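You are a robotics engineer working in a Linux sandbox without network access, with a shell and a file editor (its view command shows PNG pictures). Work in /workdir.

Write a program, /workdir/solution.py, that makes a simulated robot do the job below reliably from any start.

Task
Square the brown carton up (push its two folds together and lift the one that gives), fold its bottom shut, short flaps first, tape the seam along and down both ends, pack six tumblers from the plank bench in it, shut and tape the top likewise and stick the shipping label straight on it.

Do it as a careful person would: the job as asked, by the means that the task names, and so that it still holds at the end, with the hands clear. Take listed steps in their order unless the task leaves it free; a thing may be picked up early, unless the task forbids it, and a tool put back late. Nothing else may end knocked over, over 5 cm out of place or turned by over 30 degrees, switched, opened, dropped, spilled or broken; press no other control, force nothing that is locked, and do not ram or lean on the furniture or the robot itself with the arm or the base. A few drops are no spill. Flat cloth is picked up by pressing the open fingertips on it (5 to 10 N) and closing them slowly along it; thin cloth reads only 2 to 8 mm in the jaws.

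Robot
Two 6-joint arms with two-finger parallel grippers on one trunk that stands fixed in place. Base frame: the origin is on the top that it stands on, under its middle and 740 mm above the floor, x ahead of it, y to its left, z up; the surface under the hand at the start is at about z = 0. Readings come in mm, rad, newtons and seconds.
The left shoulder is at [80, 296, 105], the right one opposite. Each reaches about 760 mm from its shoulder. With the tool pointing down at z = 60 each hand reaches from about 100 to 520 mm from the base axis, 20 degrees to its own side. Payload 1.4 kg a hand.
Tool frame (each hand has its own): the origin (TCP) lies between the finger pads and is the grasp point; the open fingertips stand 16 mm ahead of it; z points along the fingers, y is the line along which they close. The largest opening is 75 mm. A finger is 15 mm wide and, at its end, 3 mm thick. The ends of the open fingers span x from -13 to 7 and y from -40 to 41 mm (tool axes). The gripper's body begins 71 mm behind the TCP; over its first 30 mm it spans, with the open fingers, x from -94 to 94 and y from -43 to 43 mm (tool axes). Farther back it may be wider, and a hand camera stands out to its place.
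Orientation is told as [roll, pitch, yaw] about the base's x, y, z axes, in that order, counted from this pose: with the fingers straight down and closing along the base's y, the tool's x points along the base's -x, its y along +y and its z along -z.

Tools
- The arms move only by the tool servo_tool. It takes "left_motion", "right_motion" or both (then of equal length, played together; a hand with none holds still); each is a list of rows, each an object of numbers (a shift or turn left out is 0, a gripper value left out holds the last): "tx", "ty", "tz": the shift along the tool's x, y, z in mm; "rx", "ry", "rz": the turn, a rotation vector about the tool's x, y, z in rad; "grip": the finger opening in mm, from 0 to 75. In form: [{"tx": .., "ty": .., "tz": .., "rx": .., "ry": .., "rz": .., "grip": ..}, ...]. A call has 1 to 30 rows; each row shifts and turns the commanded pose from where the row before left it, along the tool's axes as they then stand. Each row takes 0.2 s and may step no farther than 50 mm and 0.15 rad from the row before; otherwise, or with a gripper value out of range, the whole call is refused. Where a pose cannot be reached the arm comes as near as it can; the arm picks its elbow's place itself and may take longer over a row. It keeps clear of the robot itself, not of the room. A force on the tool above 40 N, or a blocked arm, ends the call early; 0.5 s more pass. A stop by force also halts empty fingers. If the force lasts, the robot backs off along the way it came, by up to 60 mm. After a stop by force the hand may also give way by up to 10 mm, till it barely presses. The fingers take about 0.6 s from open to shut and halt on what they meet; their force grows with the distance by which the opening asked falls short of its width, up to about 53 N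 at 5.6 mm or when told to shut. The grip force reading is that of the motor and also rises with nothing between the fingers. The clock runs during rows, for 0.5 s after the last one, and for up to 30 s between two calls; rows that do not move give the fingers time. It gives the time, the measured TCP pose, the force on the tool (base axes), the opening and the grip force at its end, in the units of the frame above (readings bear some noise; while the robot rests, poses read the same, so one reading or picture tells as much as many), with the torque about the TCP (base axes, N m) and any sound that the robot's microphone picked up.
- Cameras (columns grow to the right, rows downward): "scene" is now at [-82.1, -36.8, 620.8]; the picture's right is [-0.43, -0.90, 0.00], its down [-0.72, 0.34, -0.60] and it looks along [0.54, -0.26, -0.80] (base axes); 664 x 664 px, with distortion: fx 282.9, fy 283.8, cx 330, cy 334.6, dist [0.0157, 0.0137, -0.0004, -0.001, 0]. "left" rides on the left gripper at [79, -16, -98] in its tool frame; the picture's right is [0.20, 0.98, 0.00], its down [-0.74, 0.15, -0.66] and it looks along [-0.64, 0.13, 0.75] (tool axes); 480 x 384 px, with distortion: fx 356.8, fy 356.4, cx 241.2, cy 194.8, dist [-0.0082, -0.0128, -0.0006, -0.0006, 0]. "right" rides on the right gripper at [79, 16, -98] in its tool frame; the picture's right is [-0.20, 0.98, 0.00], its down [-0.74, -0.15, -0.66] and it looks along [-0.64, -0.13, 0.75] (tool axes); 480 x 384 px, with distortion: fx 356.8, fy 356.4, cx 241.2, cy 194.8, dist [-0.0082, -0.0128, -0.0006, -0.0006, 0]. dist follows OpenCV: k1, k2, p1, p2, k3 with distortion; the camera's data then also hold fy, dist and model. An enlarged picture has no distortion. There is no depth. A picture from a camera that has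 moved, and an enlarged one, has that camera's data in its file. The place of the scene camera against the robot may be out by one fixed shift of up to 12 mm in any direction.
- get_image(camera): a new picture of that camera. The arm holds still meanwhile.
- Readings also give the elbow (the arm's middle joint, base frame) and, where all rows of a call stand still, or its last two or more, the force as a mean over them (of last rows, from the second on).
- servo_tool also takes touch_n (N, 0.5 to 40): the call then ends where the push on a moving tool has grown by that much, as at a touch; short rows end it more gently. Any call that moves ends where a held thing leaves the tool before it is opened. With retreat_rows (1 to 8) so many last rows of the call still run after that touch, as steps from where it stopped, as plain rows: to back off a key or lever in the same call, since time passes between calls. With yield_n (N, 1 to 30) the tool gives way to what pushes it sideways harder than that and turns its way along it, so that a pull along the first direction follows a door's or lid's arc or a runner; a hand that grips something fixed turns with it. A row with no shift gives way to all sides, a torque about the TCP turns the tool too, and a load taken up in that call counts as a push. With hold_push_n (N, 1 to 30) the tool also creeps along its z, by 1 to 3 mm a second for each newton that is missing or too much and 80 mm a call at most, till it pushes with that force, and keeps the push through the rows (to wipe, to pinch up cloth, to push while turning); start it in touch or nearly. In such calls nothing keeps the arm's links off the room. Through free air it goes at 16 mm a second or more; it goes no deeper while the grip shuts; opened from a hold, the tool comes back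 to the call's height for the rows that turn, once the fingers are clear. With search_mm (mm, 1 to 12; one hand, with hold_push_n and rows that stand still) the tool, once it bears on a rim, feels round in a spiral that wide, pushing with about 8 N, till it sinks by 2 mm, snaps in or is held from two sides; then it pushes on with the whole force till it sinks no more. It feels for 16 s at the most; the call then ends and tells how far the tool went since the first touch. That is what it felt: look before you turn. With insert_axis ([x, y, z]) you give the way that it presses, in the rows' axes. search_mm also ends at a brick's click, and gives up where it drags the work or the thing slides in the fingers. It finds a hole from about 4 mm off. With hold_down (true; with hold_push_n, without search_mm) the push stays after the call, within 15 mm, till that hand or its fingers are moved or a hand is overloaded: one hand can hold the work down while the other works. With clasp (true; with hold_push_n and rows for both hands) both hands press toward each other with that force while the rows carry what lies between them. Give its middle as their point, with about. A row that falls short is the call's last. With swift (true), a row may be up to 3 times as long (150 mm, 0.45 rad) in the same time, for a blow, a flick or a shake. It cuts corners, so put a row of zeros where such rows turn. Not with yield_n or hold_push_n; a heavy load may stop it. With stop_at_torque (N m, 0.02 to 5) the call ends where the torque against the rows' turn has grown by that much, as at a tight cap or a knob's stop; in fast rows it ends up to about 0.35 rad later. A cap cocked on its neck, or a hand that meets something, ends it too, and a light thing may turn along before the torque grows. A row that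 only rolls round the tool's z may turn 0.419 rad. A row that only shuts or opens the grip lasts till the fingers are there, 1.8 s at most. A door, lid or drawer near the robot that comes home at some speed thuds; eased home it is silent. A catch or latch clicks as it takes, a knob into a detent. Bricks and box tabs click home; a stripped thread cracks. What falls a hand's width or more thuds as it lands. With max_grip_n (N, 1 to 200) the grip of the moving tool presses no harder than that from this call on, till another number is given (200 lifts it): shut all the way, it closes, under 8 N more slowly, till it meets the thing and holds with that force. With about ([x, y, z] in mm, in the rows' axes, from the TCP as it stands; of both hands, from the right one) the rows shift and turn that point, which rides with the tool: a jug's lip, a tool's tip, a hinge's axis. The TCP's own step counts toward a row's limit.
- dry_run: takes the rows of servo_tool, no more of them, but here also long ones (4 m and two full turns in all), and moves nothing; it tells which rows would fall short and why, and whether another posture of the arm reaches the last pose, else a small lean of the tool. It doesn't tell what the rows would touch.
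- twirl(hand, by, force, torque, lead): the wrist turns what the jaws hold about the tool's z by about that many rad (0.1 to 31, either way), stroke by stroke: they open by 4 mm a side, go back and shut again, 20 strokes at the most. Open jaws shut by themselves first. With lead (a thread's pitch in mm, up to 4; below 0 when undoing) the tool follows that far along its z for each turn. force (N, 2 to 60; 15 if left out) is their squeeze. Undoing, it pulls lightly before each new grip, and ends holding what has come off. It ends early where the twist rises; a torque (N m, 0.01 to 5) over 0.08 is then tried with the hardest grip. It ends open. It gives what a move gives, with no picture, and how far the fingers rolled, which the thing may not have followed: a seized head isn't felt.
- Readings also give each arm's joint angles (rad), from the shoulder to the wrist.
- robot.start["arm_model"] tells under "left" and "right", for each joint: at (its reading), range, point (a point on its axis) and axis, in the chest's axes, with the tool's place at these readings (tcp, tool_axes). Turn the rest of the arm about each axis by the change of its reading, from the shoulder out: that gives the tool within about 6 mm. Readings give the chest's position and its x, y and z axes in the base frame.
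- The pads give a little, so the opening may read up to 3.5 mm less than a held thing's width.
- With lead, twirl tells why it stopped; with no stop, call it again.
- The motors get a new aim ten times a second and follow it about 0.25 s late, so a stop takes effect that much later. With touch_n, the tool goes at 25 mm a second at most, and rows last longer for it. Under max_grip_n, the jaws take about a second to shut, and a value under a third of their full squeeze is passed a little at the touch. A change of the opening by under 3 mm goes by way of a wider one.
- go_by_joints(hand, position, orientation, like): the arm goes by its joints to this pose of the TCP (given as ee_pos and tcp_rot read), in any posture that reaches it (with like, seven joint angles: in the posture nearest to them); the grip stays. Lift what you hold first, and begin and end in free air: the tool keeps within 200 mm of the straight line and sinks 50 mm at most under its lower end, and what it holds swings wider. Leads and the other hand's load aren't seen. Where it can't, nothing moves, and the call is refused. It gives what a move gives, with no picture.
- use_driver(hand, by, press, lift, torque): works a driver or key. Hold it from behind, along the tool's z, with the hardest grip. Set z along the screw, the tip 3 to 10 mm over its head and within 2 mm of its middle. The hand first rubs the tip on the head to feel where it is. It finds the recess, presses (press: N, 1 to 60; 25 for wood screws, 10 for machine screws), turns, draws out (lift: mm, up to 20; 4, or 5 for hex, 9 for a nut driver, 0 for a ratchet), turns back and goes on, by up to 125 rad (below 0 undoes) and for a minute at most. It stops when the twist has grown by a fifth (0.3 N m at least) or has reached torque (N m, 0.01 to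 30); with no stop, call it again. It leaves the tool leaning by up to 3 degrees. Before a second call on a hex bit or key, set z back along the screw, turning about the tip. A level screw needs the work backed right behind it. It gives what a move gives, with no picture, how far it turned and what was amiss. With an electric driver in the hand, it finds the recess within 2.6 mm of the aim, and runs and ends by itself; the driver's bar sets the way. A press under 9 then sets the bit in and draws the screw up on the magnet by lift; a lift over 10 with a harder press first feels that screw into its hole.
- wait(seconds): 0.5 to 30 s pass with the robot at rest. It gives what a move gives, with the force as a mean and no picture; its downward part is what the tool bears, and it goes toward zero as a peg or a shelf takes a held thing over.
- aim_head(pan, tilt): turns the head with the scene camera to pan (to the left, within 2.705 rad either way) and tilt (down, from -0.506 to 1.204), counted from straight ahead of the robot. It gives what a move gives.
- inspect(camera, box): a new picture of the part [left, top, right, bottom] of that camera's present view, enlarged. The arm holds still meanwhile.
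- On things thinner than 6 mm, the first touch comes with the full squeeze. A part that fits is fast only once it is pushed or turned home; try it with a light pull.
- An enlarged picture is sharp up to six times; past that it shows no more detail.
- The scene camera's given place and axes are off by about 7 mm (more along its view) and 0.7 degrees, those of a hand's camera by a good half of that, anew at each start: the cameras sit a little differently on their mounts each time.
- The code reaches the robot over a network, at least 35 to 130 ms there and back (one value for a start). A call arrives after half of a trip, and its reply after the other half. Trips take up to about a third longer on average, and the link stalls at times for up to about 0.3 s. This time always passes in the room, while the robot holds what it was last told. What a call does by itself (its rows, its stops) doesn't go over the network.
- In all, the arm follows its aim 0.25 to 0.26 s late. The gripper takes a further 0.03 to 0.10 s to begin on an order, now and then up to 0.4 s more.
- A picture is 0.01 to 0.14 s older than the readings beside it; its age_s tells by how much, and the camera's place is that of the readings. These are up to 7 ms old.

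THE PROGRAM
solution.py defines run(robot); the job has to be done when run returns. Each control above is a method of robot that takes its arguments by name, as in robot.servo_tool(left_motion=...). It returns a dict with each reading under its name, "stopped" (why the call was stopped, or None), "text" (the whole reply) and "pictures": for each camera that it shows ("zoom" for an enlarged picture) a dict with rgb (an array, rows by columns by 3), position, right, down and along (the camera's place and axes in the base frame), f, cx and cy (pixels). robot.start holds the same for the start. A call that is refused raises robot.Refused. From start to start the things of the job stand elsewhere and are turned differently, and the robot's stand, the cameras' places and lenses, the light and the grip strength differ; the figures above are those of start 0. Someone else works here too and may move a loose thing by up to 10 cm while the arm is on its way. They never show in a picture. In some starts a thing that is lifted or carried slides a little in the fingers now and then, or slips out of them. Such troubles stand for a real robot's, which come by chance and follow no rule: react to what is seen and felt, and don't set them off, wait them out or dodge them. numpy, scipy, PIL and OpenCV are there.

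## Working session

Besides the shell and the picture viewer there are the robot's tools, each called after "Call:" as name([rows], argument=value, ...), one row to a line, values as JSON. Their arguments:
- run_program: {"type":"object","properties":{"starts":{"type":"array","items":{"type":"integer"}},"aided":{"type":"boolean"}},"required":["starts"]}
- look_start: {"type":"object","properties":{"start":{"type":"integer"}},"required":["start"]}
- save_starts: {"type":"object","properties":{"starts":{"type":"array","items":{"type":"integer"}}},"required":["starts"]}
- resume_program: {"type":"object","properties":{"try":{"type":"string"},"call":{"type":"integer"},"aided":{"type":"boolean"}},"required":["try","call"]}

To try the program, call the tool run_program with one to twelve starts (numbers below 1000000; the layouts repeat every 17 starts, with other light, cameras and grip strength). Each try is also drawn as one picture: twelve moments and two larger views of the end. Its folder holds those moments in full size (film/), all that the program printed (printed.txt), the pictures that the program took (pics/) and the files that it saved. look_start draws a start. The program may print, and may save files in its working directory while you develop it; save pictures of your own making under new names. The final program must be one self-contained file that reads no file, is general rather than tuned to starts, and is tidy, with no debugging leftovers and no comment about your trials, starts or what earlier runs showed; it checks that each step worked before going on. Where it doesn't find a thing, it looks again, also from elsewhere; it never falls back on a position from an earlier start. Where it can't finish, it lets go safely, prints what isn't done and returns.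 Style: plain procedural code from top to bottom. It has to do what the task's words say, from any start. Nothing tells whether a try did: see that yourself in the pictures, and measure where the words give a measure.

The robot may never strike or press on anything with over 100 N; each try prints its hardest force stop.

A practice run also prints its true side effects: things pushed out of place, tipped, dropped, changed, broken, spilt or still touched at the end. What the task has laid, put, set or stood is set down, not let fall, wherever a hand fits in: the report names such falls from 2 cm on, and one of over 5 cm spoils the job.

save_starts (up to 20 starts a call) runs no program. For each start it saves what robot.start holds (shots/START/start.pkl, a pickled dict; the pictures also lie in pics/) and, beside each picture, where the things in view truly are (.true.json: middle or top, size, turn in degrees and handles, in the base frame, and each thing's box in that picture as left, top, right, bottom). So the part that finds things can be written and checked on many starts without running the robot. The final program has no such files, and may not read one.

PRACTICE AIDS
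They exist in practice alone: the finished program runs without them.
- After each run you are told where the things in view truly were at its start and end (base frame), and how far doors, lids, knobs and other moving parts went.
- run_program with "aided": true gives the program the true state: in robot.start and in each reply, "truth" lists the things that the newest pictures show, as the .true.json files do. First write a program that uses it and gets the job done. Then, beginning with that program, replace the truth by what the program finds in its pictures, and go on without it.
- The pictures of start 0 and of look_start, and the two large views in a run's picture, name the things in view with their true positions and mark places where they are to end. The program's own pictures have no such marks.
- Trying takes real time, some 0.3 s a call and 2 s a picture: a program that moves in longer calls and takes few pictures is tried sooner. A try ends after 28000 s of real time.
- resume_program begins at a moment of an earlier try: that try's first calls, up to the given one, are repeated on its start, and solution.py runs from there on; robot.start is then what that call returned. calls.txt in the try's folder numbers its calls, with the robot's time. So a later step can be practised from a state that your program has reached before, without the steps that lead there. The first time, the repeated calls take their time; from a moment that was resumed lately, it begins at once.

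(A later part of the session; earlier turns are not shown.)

```bash
cd /workdir; cat src/h_tumbler.py src/i_turn.py src/j_flaps.py
```

```text
# ---------------------------------------------------------------- tumblers

GLASS_GRIP = 49.0
GRASP_TILTS = (0, 0.3, 0.5, 0.7)
ROW_Y = 39.0


def tumbler_grasp(hand, spot, tilt, name):
    """The roomiest pose with that tilt for holding a tumbler at a spot on the bench, and its margin."""
    outward = np.arctan2(spot[1] - 300 * SIDE[hand], spot[0] - 60)
    grasps = (pose((*spot[:2], GLASS_GRIP), leaning(outward + turn, tilt))
              for turn in np.radians([0, 20, -20, 40, -40, 60, -60, 80, -80, 100, -100]))
    margin, way = roomiest(hand, ([T, raised(hand, T, 65)] for T in grasps if reach_margin(hand, T) > 0.03), 68, [name], ample=14)
    return margin, way and way[0]


def take_tumbler(hand, name, grasp):
    """Looks at a tumbler from close by, grips it and lifts it."""
    travel({hand: 68}, **{hand: raised(hand, grasp, 65)})
    x, y = grasp[:2, 3]
    seen = min(tumblers_in(look(hand), (x - 15, x + 15, y - 15, y + 15), hidden=5), default=vec(1e3, 1e3),
               key=lambda spot: np.hypot(*(spot - (x, y))))
    print('take', hand, name, grasp[:2, 3].round(), (seen - (x, y)).round(1))  # DEV
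    if np.hypot(*(seen - (x, y))) > 15:
        raise Trouble('a tumbler is not where it was')
    grasp = pose((*seen, GLASS_GRIP), grasp[:3, :3])
    move(step=15, **{hand: [shifted(grasp, 30 * Z), grasp]})
    if not 38 < set_grip(hand, 0, max_grip_n=15) < 54:
        set_grip(hand, 68)
        raise Trouble('the fingers have missed a tumbler')
    forget_tumbler(name)
    held = where(hand)
    STATE['holding'][hand] = (name, grasp, held[2, 3])
    STATE['held'][hand] = apply(inverse(held), np.vstack([ring_of(GLASS_RADIUS, (*held[:2, 3], z), 6) for z in (0, 58)]))
    move(step=20, **{hand: [shifted(grasp, 30 * Z), raised(hand, grasp, 65)]})


def let_go(hand, opening):
    set_grip(hand, opening)
    del STATE['holding'][hand]
    STATE['held'][hand], STATE['load'][hand] = np.zeros((0, 3)), (0, None)


def put_tumbler(hand, spot):
    name, _, height = STATE['holding'][hand]
    spot = shifted(spot, (height - spot[2, 3]) * Z)
    travel(**{hand: raised(hand, spot, 65)})
    move(step=15, **{hand: [shifted(spot, 30 * Z), shifted(spot, 8 * Z), shifted(spot, -3 * Z)]})
    here = where(hand)
    let_go(hand, 68)
    note_tumbler(name, here[:3, 3])
    move(step=20, **{hand: [shifted(spot, 30 * Z), raised(hand, spot, 65)]})


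def base_distance(hand, spot):
    return np.hypot(spot[0] - 60, spot[1] - 300 * SIDE[hand])


def free_spots(name, zones):
    """Places on the bench where a tumbler would stand clear of the zones and of everything else."""
    grid, free = (a[::4, ::4] for a in STATE['wood'])
    spots = grid[(free > 40) & (grid[..., 0] > 100) & (grid[..., 0] < 560) & (np.abs(grid[..., 1]) < 520)]
    for margin, box in [(35, zone) for zone in zones] + [(58, box) for n, box in STATE['solids'].items() if n != name]:
        spots = spots[solid_distance(spots + 10 * Z, box) > margin]
    return spots


def relocate(name, spots, takers=()):
    """Moves a tumbler to the first of these spots that a hand can set it down on, and from which these takers can
    grip it upright. Tells whether there was one."""
    for needed in (10, 3):
        grasps = [(h, tilt, *tumbler_grasp(h, STATE['tumblers'][name], tilt, name)) for tilt in GRASP_TILTS for h in SIDE]
        grasps = [grasp for grasp in grasps if grasp[2] > needed]
        for spot in spots if grasps else ():
            for hand, tilt, _, grasp in grasps:
                margin, there = tumbler_grasp(hand, spot, tilt, name)
                if margin > needed and all(tumbler_grasp(h, spot, 0, name)[0] > needed for h in takers):
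                    print('relocate', hand, tilt, spot[:2])  # DEV
                    park(OTHER[hand])
                    take_tumbler(hand, name, grasp)
                    put_tumbler(hand, there)
                    return True
    return False


def clear_tumblers(zones):
    """Sets the tumblers that stand in these zones aside, if possible where the hands that will pack them reach well."""
    def blocking():
        return [n for n, spot in STATE['tumblers'].items() if min(solid_distance(spot + 10 * Z, zone) for zone in zones) < 30]

    def best_spots(name):
        aside = [spot for n, spot in STATE['tumblers'].items() if n not in blocking()]
        short = [h for h in ('right', 'left') if sum(base_distance(h, spot) < 440 for spot in aside) < 3] or ['left']
        return sorted(free_spots(name, zones), key=lambda spot: np.linalg.norm(spot - STATE['tumblers'][name]) + 3 * min(
            max(0, base_distance(h, spot) - 435) + 30 * k for k, h in enumerate(short)))

    while blocking():
        if not any(relocate(name, best_spots(name)) for name in sorted(blocking(), key=lambda n: -STATE['tumblers'][n][0])):
            raise Trouble('a tumbler cannot be moved out of the way')
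    park('left', 'right')


def well_path(hand, x, y, heights):
    """Poses above one another in the open carton, tilted only as far as the wrist needs at each height."""
    path = []
    for z in heights:
        poses = [STATE['carton'] @ pose((x, y, z), leaning(-SIDE[hand] * np.pi / 2, tilt)) for tilt in np.arange(0, 0.9, 0.04)]
        path.append(next((T for T in poses if reach_margin(hand, T) > 0.05), poses[0]))
    return path


def shove_tumbler(hand, end):
    """With shut fingers, pushes the last tumbler of the hand's row into the corner at that end."""
    y = ROW_Y * SIDE[hand]
    set_grip(hand, 0, max_grip_n=200)
    move(step=15, **{hand: well_path(hand, 0, y, (120, 56))})
    steer(hand, well_path(hand, 46 * end, y, (56,))[0], within=3, step=6, axes=(1, 1, 0))
    print('   shoved', tip_in(STATE['carton'], hand).round())  # DEV
    move(step=20, **{hand: well_path(hand, 25 * end, y, (70, 120, 155, 185, 215, 245))})


def pack_tumbler(hand):
    """Sets the held tumbler down in the hand's own row: the first two go into its corners, the third between them."""
    end = (1, -1, 0)[STATE['packed'].count(hand)]
    seat = (9 if end else 5) + STATE['holding'][hand][2]
    path = well_path(hand, 38 * end, ROW_Y * SIDE[hand], (245, 215, 185, 155, 120, seat + 10, seat - 3))
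    confirm_carton()
    travel(**{hand: path[0]})
    move(step=15, **{hand: path[1:]})
    above = where(hand)[2, 3] - seat
    print('   packed', hand, tip_in(STATE['carton'], hand, (0, 0, 0)).round(), round(above), gap(hand))  # DEV
    if above > 14:
        move(step=15, **{hand: path[4::-1]})
        raise Trouble('a tumbler does not go down to the floor of the carton')
    let_go(hand, 58)
    STATE['packed'].append(hand)
    move(step=15, **{hand: path[4]})
    if end:
        shove_tumbler(hand, end)
    else:
        move(step=20, **{hand: path[3::-1]})


def pack_next():
    """Packs one tumbler, or else moves one to where a hand whose row isn't full can grip it upright."""
    hands = [h for h in ('right', 'left') if STATE['packed'].count(h) < 3]
    options = [(base_distance(OTHER[h], spot), h, name, *tumbler_grasp(h, spot, 0, name))
               for h in hands for name, spot in STATE['tumblers'].items()]
    options = [option for option in options if option[3] > 5]
    if options:
        _, hand, name, _, grasp = max(options, key=lambda option: option[0])
        park(OTHER[hand])
        take_tumbler(hand, name, grasp)
        pack_tumbler(hand)
        park(hand)
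        see_carton()
    elif not any(relocate(name, sorted(free_spots(name, []), key=lambda s: np.linalg.norm(s - spot)
                                       + 5 * max(0, base_distance(hands[0], s) - 430)), hands[:1])
                 for name, spot in list(STATE['tumblers'].items())):
        raise Trouble('no hand can get at a tumbler')


# ---------------------------------------------------------------- squaring the carton and turning it over

SQUARING_SITE, STANDING_SITE, SITE = place(192, -18, -90), place(195, -5, -90), place(192, -40, 10)


def flat_route():
    """The frames through which the flat carton is dragged to its site, clear of what stands on the bench."""
    outline = pieces_of(loop(rectangle(-170, 170, -115, 115, 6)))[:, 0]
    boxes = [STATE['solids'][name] for name in ('feeder', 'leaflet', 'gun', 'handle')]
    start, best = STATE['carton'], (-np.inf, None)
    half_way = between(start, SQUARING_SITE, 0.5)
    detours = sorted(itertools.product((0, -25, -50, -80, -110), (0, -60, -120), (0, 12, -12, 24)), key=lambda d: np.abs(d).sum())
    for dx, dy, turn in detours:
        frames = frames_along([start, shifted(half_way, (dx, dy, 0)) @ place(0, 0, turn), SQUARING_SITE], 35)
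        best = max(best, (min(22, sweep_room(frames, outline, boxes)) - 1e-3 * len(frames), frames), key=lambda option: option[0])
        if best[0] > 21:
            break
    print('route', best[0], len(best[1]))  # DEV
    return best[1]


def wedge(azimuth, tilt, up):
    """Tilted fingers, one above the other."""
    return tool_axes(leaning(azimuth, tilt)[:, 2], up * Z)


def square_carton():
    """The left fingertips stop one fold; the right hand pushes the other toward it, lifts it and swings it well past
    upright, since the card springs back."""
    sheet, lower_tip = STATE['carton'] @ place(0, 0, 90), vec(3, -25, 16)

    def stop(z):
        return sheet @ fingers_at((0, 174, z), wedge(-1.36, 0.8, -1))

    def lifter(y, z):
        return sheet @ fingers_at((0, y, z), wedge(np.pi / 2, 0.35, 1), lower_tip)

    def lift(*stations):
        move(step=8, right=[pushing('right', lifter(-30 - 140 * np.cos(np.radians(angle)), 140 * np.sin(np.radians(angle)) + z),
                                    sheet[:3, :3] @ (0, onward, up), lower_tip) for angle, onward, up, z in stations])
        print('   lift', stations[-1][0], tip_in(sheet, 'right', lower_tip).round(), tip_in(sheet, 'left').round())  # DEV

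    travel({'left': 0, 'right': 50}, left=stop(60), right=lifter(-180, 60))
    confirm_carton()
    move(step=15, left=stop(22), right=lifter(-180, 22))
    left_level, level = feel_down('left'), feel_down('right', lower_tip) + 2
    print('   levels', left_level, level - 2)  # DEV
    move(step=3, left=pushing('left', stop(left_level), -5 * Z), right=lifter(-180, level))
    lift((0, 3, 0, level), (0, 14, 1, level), (5, 18, 2, 0))
    lift((10, 18, 2, -2), (15, 15, 1, -4))
    lift((20, 12, 1, -5), (30, 10, 0, -6), (45, 8, 0, -8))
    lift((60, 7, -1, -10), (75, 6, -2, -10), (90, 6, -4, -10), (100, 4, -8, -10))
    move(left=[shifted(stop(30), 40 * sheet[:3, 1]), shifted(stop(90), sheet[:3, :3] @ (30, 40, 0))])
    swing(left=PARKED)
    lift((110, 3, -8, -10), (120, 2, -8, -10), (135, 3, -12, -10))
    pause(2)
    lift((120, 0, -4, -10), (105, 0, -2, -10), (90, 0, 0, -5), (85, -2, 2, 20))
    move(right=lifter(-90, 170))


def clasp_path(hand, spots, turns, inward, opening):
    """Poses that keep both fingertips on a wall while it turns, with the hand leaning where the arm has most room."""
    outline = hand_points(hand, opening)
    knots = [0, len(spots) // 2, len(spots) - 1]
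    options = []
    for first in np.linspace(0.25, 0.75, 11):
        best = [max((min(room(hand, on_wall(spots[k] - back * inward, inward, turns[k] - first * turns[-1], lean), outline)
                         for back in (-15, 12)), lean) for lean in np.radians([15, 22, 30, 37])) for k in knots]
        options.append((min(best)[0], first, [lean for _, lean in best]))
    margin, first, leans = max(options)
    print('clasp', hand, round(margin), first, np.degrees(leans))  # DEV
    return [on_wall(spot, inward, turn - first * turns[-1], np.interp(k, knots, leans))
            for k, (spot, turn) in enumerate(zip(spots, turns))]


def roll_over(frame, half, goal):
    """Clasps the two walls that stand half from the middle along the frame's y, and tips the carton's top away from
    the robot by a quarter turn, with its middle ending over the goal."""
    axis, carton = frame[:3, 1], STATE['carton']
    middle = apply(carton, STATE['shape']['height'] * Z)
    outline = apply(carton, carton_panels(**STATE['shape'])[0].reshape(-1, 3)) - middle
    shares = np.r_[0, np.linspace(0, 0.82, 8), 0.82, 1]
    lifts = np.r_[0, np.full(8, 18), 0, -3]
    centres = [vec(*(middle + share * (goal[:3, 3] - middle))[:2], lift - (outline @ turn_matrix(axis * np.pi / 2 * share)[2]).min())
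               for share, lift in zip(shares, lifts)]
    turns = [axis * np.pi / 2 * min(share, 0.82) for share in shares]
    inward = {h: -SIDE[h] * axis for h in SIDE}
    paths = {h: clasp_path(h, [c - half * inward[h] for c in centres], turns, inward[h], 30) for h in SIDE}
    travel({h: 30 for h in SIDE}, **{h: on_wall(centres[0] - (half + 20) * inward[h] + 110 * Z, inward[h], 0 * Z, 0.65) for h in SIDE})
    confirm_carton()
    move(**{h: shifted(paths[h][0], -12 * inward[h]) for h in SIDE})
    pushes = np.r_[np.full(len(shares) - 1, 6), 3]
    held = {h: [pushing(h, T, push * inward[h] + 0.5 * Z) for T, push in zip(paths[h], pushes)] for h in SIDE}
    move(step=6, **{h: held[h][0] for h in SIDE})
    move(step=12, turn=0.07, **{h: held[h][1:] for h in SIDE})
    move(step=8, **{h: shifted(paths[h][-1], -12 * inward[h]) for h in SIDE})
    move(**{h: on_wall(centres[-1] - (half + 25) * inward[h] + 90 * Z, inward[h], 0 * Z, 0.65) for h in SIDE})


def turn_by_flap(goal):
    """Holds an upright long flap of the standing carton and slides it round to the goal."""
    start, rim, options = STATE['carton'], 234, []
    for hand, side, along, tilt, roll, end in itertools.product(
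            SIDE, (1, -1), (-70, 0, 70), (-0.7, -0.5, 0.5, 0.7), (0, np.pi), (goal, goal @ place(0, 0, 180))):
        grasp = pose((along, 72 * side, rim - 20), ry(tilt) @ rz(roll) @ TOOL_DOWN)
        clear = pose((along, 72 * side, rim + 20), ry(np.sign(tilt) * 1.0) @ rz(roll) @ TOOL_DOWN)
        outline = hand_points(hand, 30)
        body = apply(grasp, outline[outline[:, 2] < -65])
        poses = [start @ clear, *(between(start, end, share) @ grasp for share in np.linspace(0, 1, 5)), end @ clear]
        if (body[np.abs(body[:, 0]) < 115, 2] > rim + 8).all() and min(reach_margin(hand, T) for T in poses) > 0:
            options.append((min(clearance(hand, T, outline, ['carton']) for T in poses), hand, poses))
    margin, hand, poses = max(options, key=lambda option: option[0], default=(-1, None, None))
    print('turn by flap', margin, hand)  # DEV
    if margin < 0:
        raise Trouble('no hand can turn the carton round')
    park(OTHER[hand])
    travel({hand: 36}, **{hand: poses[0]})
    move(step=15, **{hand: poses[1]})
    set_grip(hand, 0, max_grip_n=200)
    move(turn=0.08, **{hand: [shifted(T, 3 * Z) for T in poses[1:-1]] + [poses[-2]]})
    set_grip(hand, 36)
    move(**{hand: poses[-1]})
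    note_carton(goal, STATE['shape'])
    park(hand)


# ---------------------------------------------------------------- flaps

def fold_flap_pair(frame, half, hinge, leans, yaw, opening, furthest):
    """Both hands at once fold the two upper flaps that stand half from the middle along the frame's y, and hold them
    for a while. The fingers' lean from upright goes from the first value to the second as the flaps come level."""
    def at(hand, angle, push=0.0, off=0.0):
        inward, a = -SIDE[hand] * Y, np.radians(angle)
        along, normal = np.cos(a) * Z + np.sin(a) * inward, np.cos(a) * inward - np.sin(a) * Z
        R = leaning((yaw - np.pi / 2) * SIDE[hand], np.radians(np.interp(angle, (0, 90), leans)))
        tip = hinge * Z - half * inward + 53 * along - (2 + off) * normal
        return pushing(hand, frame @ fingers_at(tip, R), push * frame[:3, :3] @ normal)

    def go(*stations):
        move(step=10, **{h: [at(h, *station) for station in stations] for h in SIDE})
        print('   fold', stations[-1], *(tip_in(frame, h).round() for h in SIDE))  # DEV

    travel({h: opening for h in SIDE}, **{h: raised(h, at(h, 0, 0, 25), 40) for h in SIDE})
    confirm_carton()
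    go((0, 0, 20), (0, 0, 5), (15, 1.5), (30, 3), (45, 4))
    go(*((angle, 4) for angle in np.linspace(60, furthest, 6)), (furthest, 7))
    pause(4)
    go(*((angle,) for angle in np.linspace(furthest - 15, furthest - 75, 5)))
    move(**{h: raised(h, shifted(aim(h), 35 * SIDE[h] * frame[:3, 1]), 40) for h in SIDE})
    park('left', 'right')


def at_top_end(hand, carton, inward, z):
    """The fingertips at the hand's own end of the upright carton, measured from that short flap's hinge."""
    if hand == 'left':
        return carton @ fingers_at((102 - inward, 33, 91 + z), leaning(-np.pi / 2, 0.35))
    return carton @ fingers_at((inward - 102, 12, 91 + z), leaning(1.05, 0.9) @ rz(-1.0))


def crease_top_short_flaps(hands):
    """Each of these hands in turn folds its flap down onto the tumblers, while the other backs the carton's far end."""
    carton = STATE['carton']
    travel({h: 0 for h in SIDE}, **{h: raised(h, at_top_end(h, carton, -22, 46), 50) for h in SIDE})
    confirm_carton()
    move(step=15, **{h: at_top_end(h, carton, -22, 46) for h in SIDE})
    for hand in hands:
        stop, inward = OTHER[hand], -SIDE[hand] * carton[:3, 0]
        move(step=15, **{stop: at_top_end(stop, carton, -20, -12)})
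        steer(stop, at_top_end(stop, carton, -3, -12), -1.5 * inward)
        lead = 0 * Z
        for depth, z in ((12, 48), (24, 48), (42, 40)):
            lead = steer(hand, at_top_end(hand, carton, depth, z), 4 * inward, lead)
            carton = carton @ pose((tip_in(carton, stop)[0] - 106 * SIDE[stop], 0, 0))
        steer(hand, at_top_end(hand, carton, 48, 15), inward - 3 * Z)
        bear_down(hand, at_top_end(hand, carton, 42, -14), 6)
        move(step=15, **{stop: [at_top_end(stop, carton, -20, -12), at_top_end(stop, carton, -22, 46)]})
        pause(6)
        snap()  # DEV
        move(step=15, **{hand: [at_top_end(hand, carton, 40, 46), at_top_end(hand, carton, -22, 46)]})
    return carton


def hold_top_short_flaps():
    """Leaves one open finger of the left hand on each short flap."""
    carton = STATE['carton']

    def holder(x, z):
        return at_top_end('left', carton, 102 - x, z)

    move(grips={'left': 75}, left=holder(20, 55), right=at_top_end('right', carton, 38, 46))
    steer('right', at_top_end('right', carton, 38, -8), -3 * Z, within=3, rounds=3)
    lead = steer('left', holder(15, 8), -2 * Z, within=3)
    snap()  # DEV
    lead = steer('left', holder(0, -3), -2 * Z, lead, within=2, rounds=4)
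    move(step=15, right=[at_top_end('right', carton, 34, 15), at_top_end('right', carton, -22, 46)])
    lead = steer('left', holder(0, -4), -4 * Z, lead, within=2.5)
    move(left=shifted(pushing('left', holder(0, -4), -4 * Z - 2.5 * carton[:3, 1]), lead))
    snap()  # DEV


def long_flap_poses(hand, carton, other):
    """Poses for the closed fingers on a long flap: beside it, along its fold, and off it again."""
    spots = ((-25, 90), (-25, 60), (-10, 60), (18, 56), (38, 46), (43, 20), (42, 2), (35, 40), (10, 75))
    side = SIDE[hand]
    turns = (rz(yaw * side) @ leaning(-side * np.pi / 2, lean) @ rz(-side * roll)
             for lean in (1.05, 0.85, 1.2) for yaw in (0.4, 0, 0.7) for roll in (1.5, 1.0, 0))
    margin, poses = roomiest(hand, ([carton @ fingers_at((0, side * (72 - inward), 95 + z), R) for inward, z in spots[:5]]
                                    for R in turns), ignore=['carton'], other=other)
    print('long flap', hand, margin)  # DEV
    return [fingers_at(apply(carton, (0, side * (72 - inward), 95 + z)), poses[0][:3, :3]) for inward, z in spots]


def fold_top_long_flaps():
    """The right long flap takes the short ones over from the left hand, which then folds the other."""
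    carton, poses = STATE['carton'], {}
    for hand in ('right', 'left'):
        inward = -SIDE[hand] * carton[:3, 1]
        way = poses[hand] = long_flap_poses(hand, carton, arm_at(OTHER[hand]))
        travel({hand: 0}, **{hand: way[0]})
        move(step=15, **{hand: way[1:3]})
        lead = steer(hand, way[3], 4.5 * inward - 2 * Z)
        snap()  # DEV
        steer(hand, way[4], 3 * inward - 3 * Z, lead)
        snap()  # DEV
        if hand == 'right':
            move(step=15, left=[shifted(where('left'), 25 * Z), raised('left', shifted(where('left'), 12 * inward), 125)])
            snap()  # DEV
        steer(hand, way[5], inward - 4 * Z)
        bear_down(hand, way[6], 10)
        snap()  # DEV
    pause(6)
    move(step=15, **{h: poses[h][7:] for h in SIDE})
    snap()  # DEV
```

```bash
cd /workdir; cat src/k_tape.py src/l_label.py
```

```text
# ---------------------------------------------------------------- taping

PALM_PUSH = 15.0
GUN_GRIP = pose((25, 0, -2), np.diag([1.0, -1, -1]) @ ry(0.17))
GUN_OUTLINE = np.vstack([ring_of(radius, centre + z * Z, count) for z in (-26, 26)
                         for centre, radius, count in ((ROLL, ROLL_RADIUS, 10), (ROLLER, 12, 4), (vec(219, -9, 0), 3, 1))]
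                        + [(u, 0, z) for u in (-64, 0) for z in (-16, 16)])
GUN_PARTS = ('gun', 'handle')


def gun_grasp_room(gun):
    grasp = gun @ GUN_GRIP
    return roomiest('right', [[grasp, raised('right', grasp, 100)]], 62, GUN_PARTS)[0]


def confirm_gun():
    """Finds the gun's handle in the right hand's camera, close to where it was."""
    gun = STATE['gun']
    seen, _ = fit_gun(view := look('right'), gun)
    values, inside = sample(view, apply(seen, level_grid(-50, 45, -5, 5, 4, 14)), tones(view))
    red = np.mean(values[inside][:, 2] > 0.55) if inside.any() else 0
    offset = apply(inverse(gun) @ seen, GUN_GRIP[:3, 3]) - GUN_GRIP[:3, 3]
    print('confirm gun', round(red, 2), offset.round(1), np.degrees(apart(seen, gun)[1]).round(1))  # DEV
    if red < 0.6 or np.linalg.norm(offset) > 14 or apart(seen, gun)[1] > 0.1:
        raise Trouble('the tape gun has been moved')
    return shifted(gun, gun[:3, :3] @ offset)


def drag_gun(goal):
    """Slides the gun, pressing on its roll, as far toward the goal as the arm reaches."""
    gun = STATE['gun']
    for share in (1, 0.97, 0.94, 0.9, 0.8, 0.6):
        frames = frames_along([gun, between(gun, goal, share)], 30)
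        near = unit(apply(inverse(gun), (60, -300, 0)) * [1, 1, 0] - ROLL)
        margin, way = drag_poses(frames, [ROLL + 26 * Z + off * near for off in (0, 15, 28, 36)], 36, GUN_PARTS)
        print('drag gun', share, margin)  # DEV
        if margin > 3:
            drag(way, 36, 8, 3.6, lambda: None)
            note_gun(frames[-1])
            return see_gun()
    raise Trouble('the tape gun is out of reach')


def draw_gun_near():
    """Slides the gun toward the robot till the hand can grip it from above."""
    grid, free = STATE['wood']
    for _ in range(3):
        gun = STATE['gun']
        if gun_grasp_room(gun) > 5:
            return
        boxes = [box for name, box in STATE['solids'].items() if name not in GUN_PARTS] + WORK_ZONE
        goals = (shifted(gun, shift) @ place(0, 0, turn) for turn in (0, -15, 15) for shift in patch(-480, 60, -150, 480, 30))
        goals = sorted((T for T in goals if 250 < base_distance('right', T[:3, 3]) < 410), key=lambda T: np.dot(apart(T, gun), (1, 150)))
        goal = next((T for T in goals if free.ravel()[np.linalg.norm(grid - apply(T, 60 * X), axis=2).argmin()] > 60
                     and sweep_room(frames_along([gun, T], 60), GUN_OUTLINE, boxes) > 20 and gun_grasp_room(T) > 15), None)
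        if goal is None:
            break
        print('gun goal', goal[:2, 3], np.degrees(yaw_of(goal)))  # DEV
        drag_gun(goal)
    raise Trouble('the tape gun cannot be brought within reach')


def note_gun_grip(grip):
    STATE['gun grip'] = grip
    STATE['held']['right'] = apply(inverse(grip), GUN_OUTLINE)
    STATE['load']['right'] = (3.6, apply(inverse(grip), (105, 10, 0)))


def take_gun():
    see_gun()
    draw_gun_near()
    travel({'right': 62}, right=raised('right', STATE['gun'] @ GUN_GRIP, 80))
    gun = confirm_gun()
    grasp = gun @ GUN_GRIP
    move(step=15, right=shifted(grasp, 30 * Z))
    steer('right', grasp, within=2.5)
    if not 17 < set_grip('right', 0, max_grip_n=200) < 27:
        set_grip('right', 62)
        raise Trouble('the fingers have missed the tape gun')
    held = inverse(gun) @ where('right')
    STATE['holding']['right'] = ('gun', gun, None)
    note_gun_grip(pose((held[0, 3], 0, held[2, 3]), np.diag([1.0, -1, -1]) @ ry(np.arcsin(held[0, 2]))))
    for part in GUN_PARTS:
        del STATE['solids'][part]
    move(step=15, right=[shifted(grasp, 30 * Z), raised('right', grasp, 100)])


def put_gun_down():
    gun = STATE['holding']['right'][1]
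    spot = gun @ STATE['gun grip']
    travel(right=raised('right', spot, 100))
    move(step=15, right=shifted(spot, 25 * Z))
    lead = steer('right', shifted(spot, 10 * Z), within=3)
    move(step=5, right=shifted(spot, lead - 4 * Z))
    STATE['load']['right'] = (0, None)
    move(step=5, right=shifted(spot, lead))
    let_go('right', 62)
    note_gun(gun)
    move(step=20, right=[shifted(spot, 30 * Z), raised('right', spot, 80)])


def true_up_gun():
    """Sees by the span of tape above the roller whether the gun has swung sideways in the fingers, and allows for it."""
    grip = STATE['gun grip']
    gun, sideways = where('right') @ inverse(grip), np.arange(-70, 70.1, 0.5)
    points = apply(gun, np.array([[(u, -44, z) for z in sideways] for u in range(200, 230, 6)]))
    shares = np.convolve(tape_shares(look_at(points), points).mean(0) - 0.5, np.ones(96) / 96, 'same')
    offset = sideways[shares > shares.max() - 0.01].mean()
    print('gun sideways', offset, shares.max().round(2))  # DEV
    if shares.max() < 0.2:
        raise Trouble('the tape gun is not in the hand as it should be')
    note_gun_grip(pose(grip[:3, 3], ry(offset / 190) @ grip[:3, :3]))


def gun_pose(carton, along, z, slope):
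    """The gun with its roller that far along the seam toward the robot, its handle raised by slope (degrees)."""
    c, s = np.cos(np.radians(slope)), np.sin(np.radians(slope))
    return carton @ fingers_at((-along, 0, z), np.array([[c, s, 0], [0, 0, -1], [-s, c, 0]]), ROLLER) @ STATE['gun grip']


def palm_spot(top, spots, opening):
    """The roomiest of these (x, y, lean, yaw) for laying the left hand's fingers on the carton, straight edges down."""
    ways = ([STATE['carton'] @ on_wall(vec(x, y, top + 4), rz(yaw) @ -Y, 0 * Z, lean)] for x, y, lean, yaw in spots)
    margin, way = roomiest('left', ways, opening, ['carton'], extra=lambda T: pushing_room('left', T, -PALM_PUSH * Z, opening))
    print('palm', margin)  # DEV
    return way[0]


def tape_seam(shut, depth):
    """The left hand holds the flaps shut; the gun rolls up the far end, along the seam and down the near end, that deep
    on both. Tells whether it laid one unbroken strip and cut it off."""
    top, forward, sideways = shut['height'] + 47.5, STATE['carton'][:3, 0], STATE['carton'][:3, 1]
    offset = np.zeros(3)

    def roller():
        return apply(inverse(STATE['gun grip']), ROLLER)

    def roll(*stations):
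        """Each station: along, height over the top, slope, and the pushes toward the robot and down."""
        carton = STATE['carton'] @ pose(offset)
        move(step=7, turn=0.06, right=[pushing('right', gun_pose(carton, along, top + z, slope), -onward * forward - down * Z, roller())
                                       for along, z, slope, onward, down in stations])
        reached = tip_in(STATE['carton'], 'right', roller())
        offset[1] = np.clip(offset[1] - 0.6 * reached[1], -15, 15)
        print('   roll', stations[-1], (reached - top * Z).round(), gap('right'), STATE['reading'].get('heard') or '')  # DEV
        return str(STATE['reading'].get('heard'))

    def press(T, down, ahead=0, z=0, back=0):
        return pushing('left', shifted(T, z * Z + back * sideways), ahead * forward - down * Z, (7, 0, 0 if T is across else 16))

    across = palm_spot(top, [(-30, -31, 0.1 if top > 130 else 0.17, yaw) for yaw in (0, -0.15, 0.15)], 50)
    travel({'left': 50}, left=shifted(across, 75 * Z))
    confirm_carton()
    move(step=10, left=[press(across, 1, z=45), press(across, 1, z=22, back=12), press(across, 1, z=10, back=14),
                        press(across, 4, back=14), press(across, PALM_PUSH, back=14), press(across, PALM_PUSH, 2, back=14)])
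    carton, support = fit_carton(carton_view(STATE['carton'], shut, 20), shut, STATE['carton'], 16, 0.08)
    DEV_CARTON(carton, support)  # DEV
    if support < 0.45:
        raise Trouble('the flaps do not lie shut under the hand')
    note_carton(carton, shut)
    beside = palm_spot(top, [(10, 55, lean, yaw) for yaw in (-0.5, -0.7, -0.3) for lean in (0.5, 0.65)], 10)
    travel(right=gun_pose(carton, -130, top + 40, 88))
    true_up_gun()
    for push in (5.5, 7.5, None):
        if push is None:
            roll((-130, 40, 88, 0, 0))
            raise Trouble('the tape does not take on the far end')
        roll((-130, -depth, 88, 0, 0))
        heard = roll((-116, -depth, 88, 0, 0), (-116, -depth, 88, 1.5, -0.5), (-116, -depth, 88, 3, -1), (-116, -depth, 88, push, -1))
        heard += roll((-116, -25, 88, push, -0.5))
        middle = roll((-116, -4, 88, push, -0.5))
        if 'rip' in heard + middle:
            break
        roll((-130, -4, 88, 0, 0))
    middle += roll((-116, -4, 88, 1.5, 0))
    offset[0] = np.clip(tip_in(carton, 'right', roller())[0] - 115, -10, 10)
    middle += roll((-116, 8, 88, 1.5, -1), (-108, 17, 88, 0.5, -1), (-92, 17, 88, 0, 0))
    middle += roll((-92, 12, 88, 0.5, 3), (-88, 12, 88, 0.5, 5.5))
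    middle += roll((-48, 12, 88, 0.5, 5.5))
    snap()  # DEV
    offset[0] = 0
    move(step=12, left=[press(across, 2, back=14), press(across, 0, z=20)])
    move(step=12, grips={'left': 10}, left=[press(beside, 0, z=25), press(beside, 4), press(beside, PALM_PUSH)])
    for station in ((-10, 12, 70, 1, 5), (35, 12, 55, 1, 5), (70, 12, 42, 1, 5), (95, 12, 35, 1, 5)):
        middle += roll(station)
    middle += roll((102, 12, 30, 1, 4.5), (112, 12, 30, 1, 1), (126, 8, 30, 0, 0), (126, -11, 30, 0, 0))
    move(left=press(beside, PALM_PUSH, -2))
    middle += roll((116, -11, 30, -3, 0), (116, -12, 30, -6, 0.5), (116, -25, 30, -6, 0.7))
    roll((116, -depth, 30, -6, 0.7))
    snap()  # DEV
    cut = any('snap' in roll((116, -depth, slope, -4, 0)) for slope in (42, 52, 62))
    roll((135, -depth, 50, 0, 0), (145, 30, 55, 0, 0))
    move(step=15, left=[press(beside, 2), press(beside, 0, z=60)])
    return cut and 'rip' in middle and 'snap' not in middle


def tape_shows():
    """Whether the last picture of the carton shows tape all along the seam and down the near end."""
    top = STATE['shape']['height'] + 48
    lines = ([(x, y, top) for x in range(-96, 97, 6) for y in (-12, 12)], [(-104, y, top - z) for z in range(6, 33, 4) for y in (-12, 12)])
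    shares = [tape_shares(STATE['carton view'], apply(STATE['carton'], [line])).mean() for line in lines]
    print('tape shows', shares)  # DEV
    return shares[0] > 0.9 and shares[1] > 0.7


# ---------------------------------------------------------------- the label

LABEL_SITES = [place(240, -60, 30), place(200, 40, 10), place(200, -40, -20), place(230, 40, 35), place(260, -100, 30),
               place(200, 40, -25), place(180, 100, 0), place(220, -120, 0), place(200, -120, 35)]
LABEL_OUTLINE = np.array([(x, y, z) for x, z in ((50, -18), (0, -5)) for y in (-38, 38)], float)


def pinch(azimuth, lean, up, back=0):
    """The fingers above and below the label's free end, in the label's frame."""
    return fingers_at(vec(-35, -20 * np.sin(azimuth), 0) - back * rz(azimuth) @ X, wedge(azimuth, np.pi / 2 - lean, up))


def laying_poses(spot, azimuth, up, pitch):
    """The label hangs steeply, touches down with its far end and is bent down along the spot."""
    x, z = 50 - 85 * np.cos(pitch + 0.08), 85 * np.sin(pitch + 0.08)
    return [spot @ pose((along, 0, height), ry(pitch)) @ pose(35 * X) @ pinch(azimuth, 0, up)
            for along, height in ((x, z + 40), (x, z + 10), (x, z - 2), (x - 10, z - 14), (x - 24, z - 32), (-28, 22))]


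def dab_poses(hand, spot, alongs, other=None):
    """The roomiest way to press the fingertips on the label at these places along it: above each, then on it."""
    turns = (leaning(-SIDE[hand] * azimuth, tilt) @ rz(roll)
             for tilt in (0.3, 0.5, 0.7) for azimuth in (0.9, 1.25, 0.5, 1.6) for roll in (0, 0.7, -0.7))
    return roomiest(hand, ([fingers_at(apply(spot, (x, 0, z)), R) for x in alongs for z in (35, 0)] for R in turns),
                    36, ['carton'], other, ample=12)


def label_plan():
    """The best way to pick the label and to lay it along the seam on one half of the carton, with the carton where it
    stands or at another site: its margin, the site, the hand, the poses for both and for the helping hand, the spot."""
    label, here, best = STATE['label'], STATE['carton'], (-np.inf,)
    for site in [here] + LABEL_SITES:
        note_carton(here, TOP_TAPED)
        limit = 14 if site is here else min(14, carton_clasp(site)[0] + 8, sweep_room(
            frames_along([here, site], 50), pieces_of(loop(rectangle(-104, 104, -74, 74, 73)))[:, 0],
            [box for name, box in STATE['solids'].items() if name != 'carton']))
        note_carton(site, TOP_TAPED)
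        for hand, azimuth, up in itertools.product(('right', 'left'), np.radians([0, 25, -25, 50, -50, 75, -75]), (1, -1)):
            if best[0] >= limit:
                break
            ways = ([shifted(label @ pinch(azimuth, lean, up, 35), 50 * Z), label @ pinch(azimuth, lean, up, 35),
                     label @ pinch(azimuth, lean, up), shifted(label @ pinch(azimuth, lean, up), 75 * Z)] for lean in (0.4, 0.5, 0.3))
            picking, pick = roomiest(hand, ways, 30, ['label', 'feeder'], ample=limit)
            for side, turn, pitch in itertools.product((-1, 1), (0, 180), (1.0, 1.15)):
                if picking <= best[0]:
                    break
                spot = site @ place(0, 26 * side, turn) @ pose(97 * Z)
                laying, lay = roomiest(hand, [laying_poses(spot, azimuth, up, pitch)], 0, ample=picking)
                if laying > best[0]:
                    helping, help_poses = dab_poses(OTHER[hand], spot, [32], arm_at(hand, lay[-1], 0))
                    if min(laying, helping + 2) > best[0]:
                        best = (min(laying, helping + 2), site, hand, pick, lay, help_poses, spot, azimuth, up)
        if best[0] >= 11:
            break
    note_carton(here, TOP_TAPED)
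    print('label plan', round(best[0]), best[1][:2, 3], round(np.degrees(yaw_of(best[1]))), best[2], np.degrees(best[7]), best[8])  # DEV
    return best


def confirm_label():
    seen = label_near(STATE['label'])
    print('confirm label', seen is not None and apart(seen, STATE['label']))  # DEV
    if seen is None or apart(seen, STATE['label'])[0] > 6:
        raise Trouble('the label has been moved')


def lay_label(hand, pick, lay, help_poses, azimuth, up):
    """Pinches the label off the feeder and lays it; the other hand pins it while the fingers slide off."""
    helper = OTHER[hand]
    park(helper)
    travel({hand: 30}, **{hand: pick[0]})
    confirm_label()
    lead = steer(hand, pick[1], within=2, step=15)
    steer(hand, pick[2], lead=lead, within=2)
    set_grip(hand, 0, max_grip_n=200)
    STATE['holding'][hand] = ('label', None, None)
    STATE['held'][hand] = apply(inverse(pinch(azimuth, 0, up)), LABEL_OUTLINE)
    move(step=6, **{hand: pick[3]})
    snap([STATE['label'][:3, 3] + s * vec(100, 100, 50) for s in (1, -1)])  # DEV
    STATE['labelled'] = True
    del STATE['solids']['label']
    travel(**{hand: lay[0]})
    lead = 0 * Z
    for T in lay[1:]:
        lead = steer(hand, T, lead=lead, within=2, step=6)
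    STATE['held'][hand] = np.zeros((0, 3))
    travel({helper: 36}, **{helper: help_poses[0]})
    dab(helper, help_poses[1], 8)
    snap()  # DEV
    let_go(hand, 16)
    move(step=6, **{hand: aim(hand) @ pose(-50 * Z)})
    move(step=15, **{helper: help_poses[0], hand: raised(hand, aim(hand), 20)})
    park('left', 'right')


def dab(hand, T, push):
    """Presses straight down at T, without a sideways slide."""
    lead = steer(hand, shifted(T, 14 * Z), within=2, axes=(1, 1, 0))
    move(step=6, **{hand: shifted(pushing(hand, T, -push * Z), lead)})


def smooth_label(spot):
    """Presses the label on from its middle to its ends."""
    plans = [(*dab_poses(h, spot, (0, 36, -20, -38)), h) for h in SIDE]
    _, poses, hand = max(plans, key=lambda plan: plan[0])
    travel({hand: 36}, **{hand: poses[0]})
    for above, T in zip(poses[::2], poses[1::2]):
        move(step=20, **{hand: above})
        dab(hand, T, 8)
        move(step=12, **{hand: above})
    park(hand)
```

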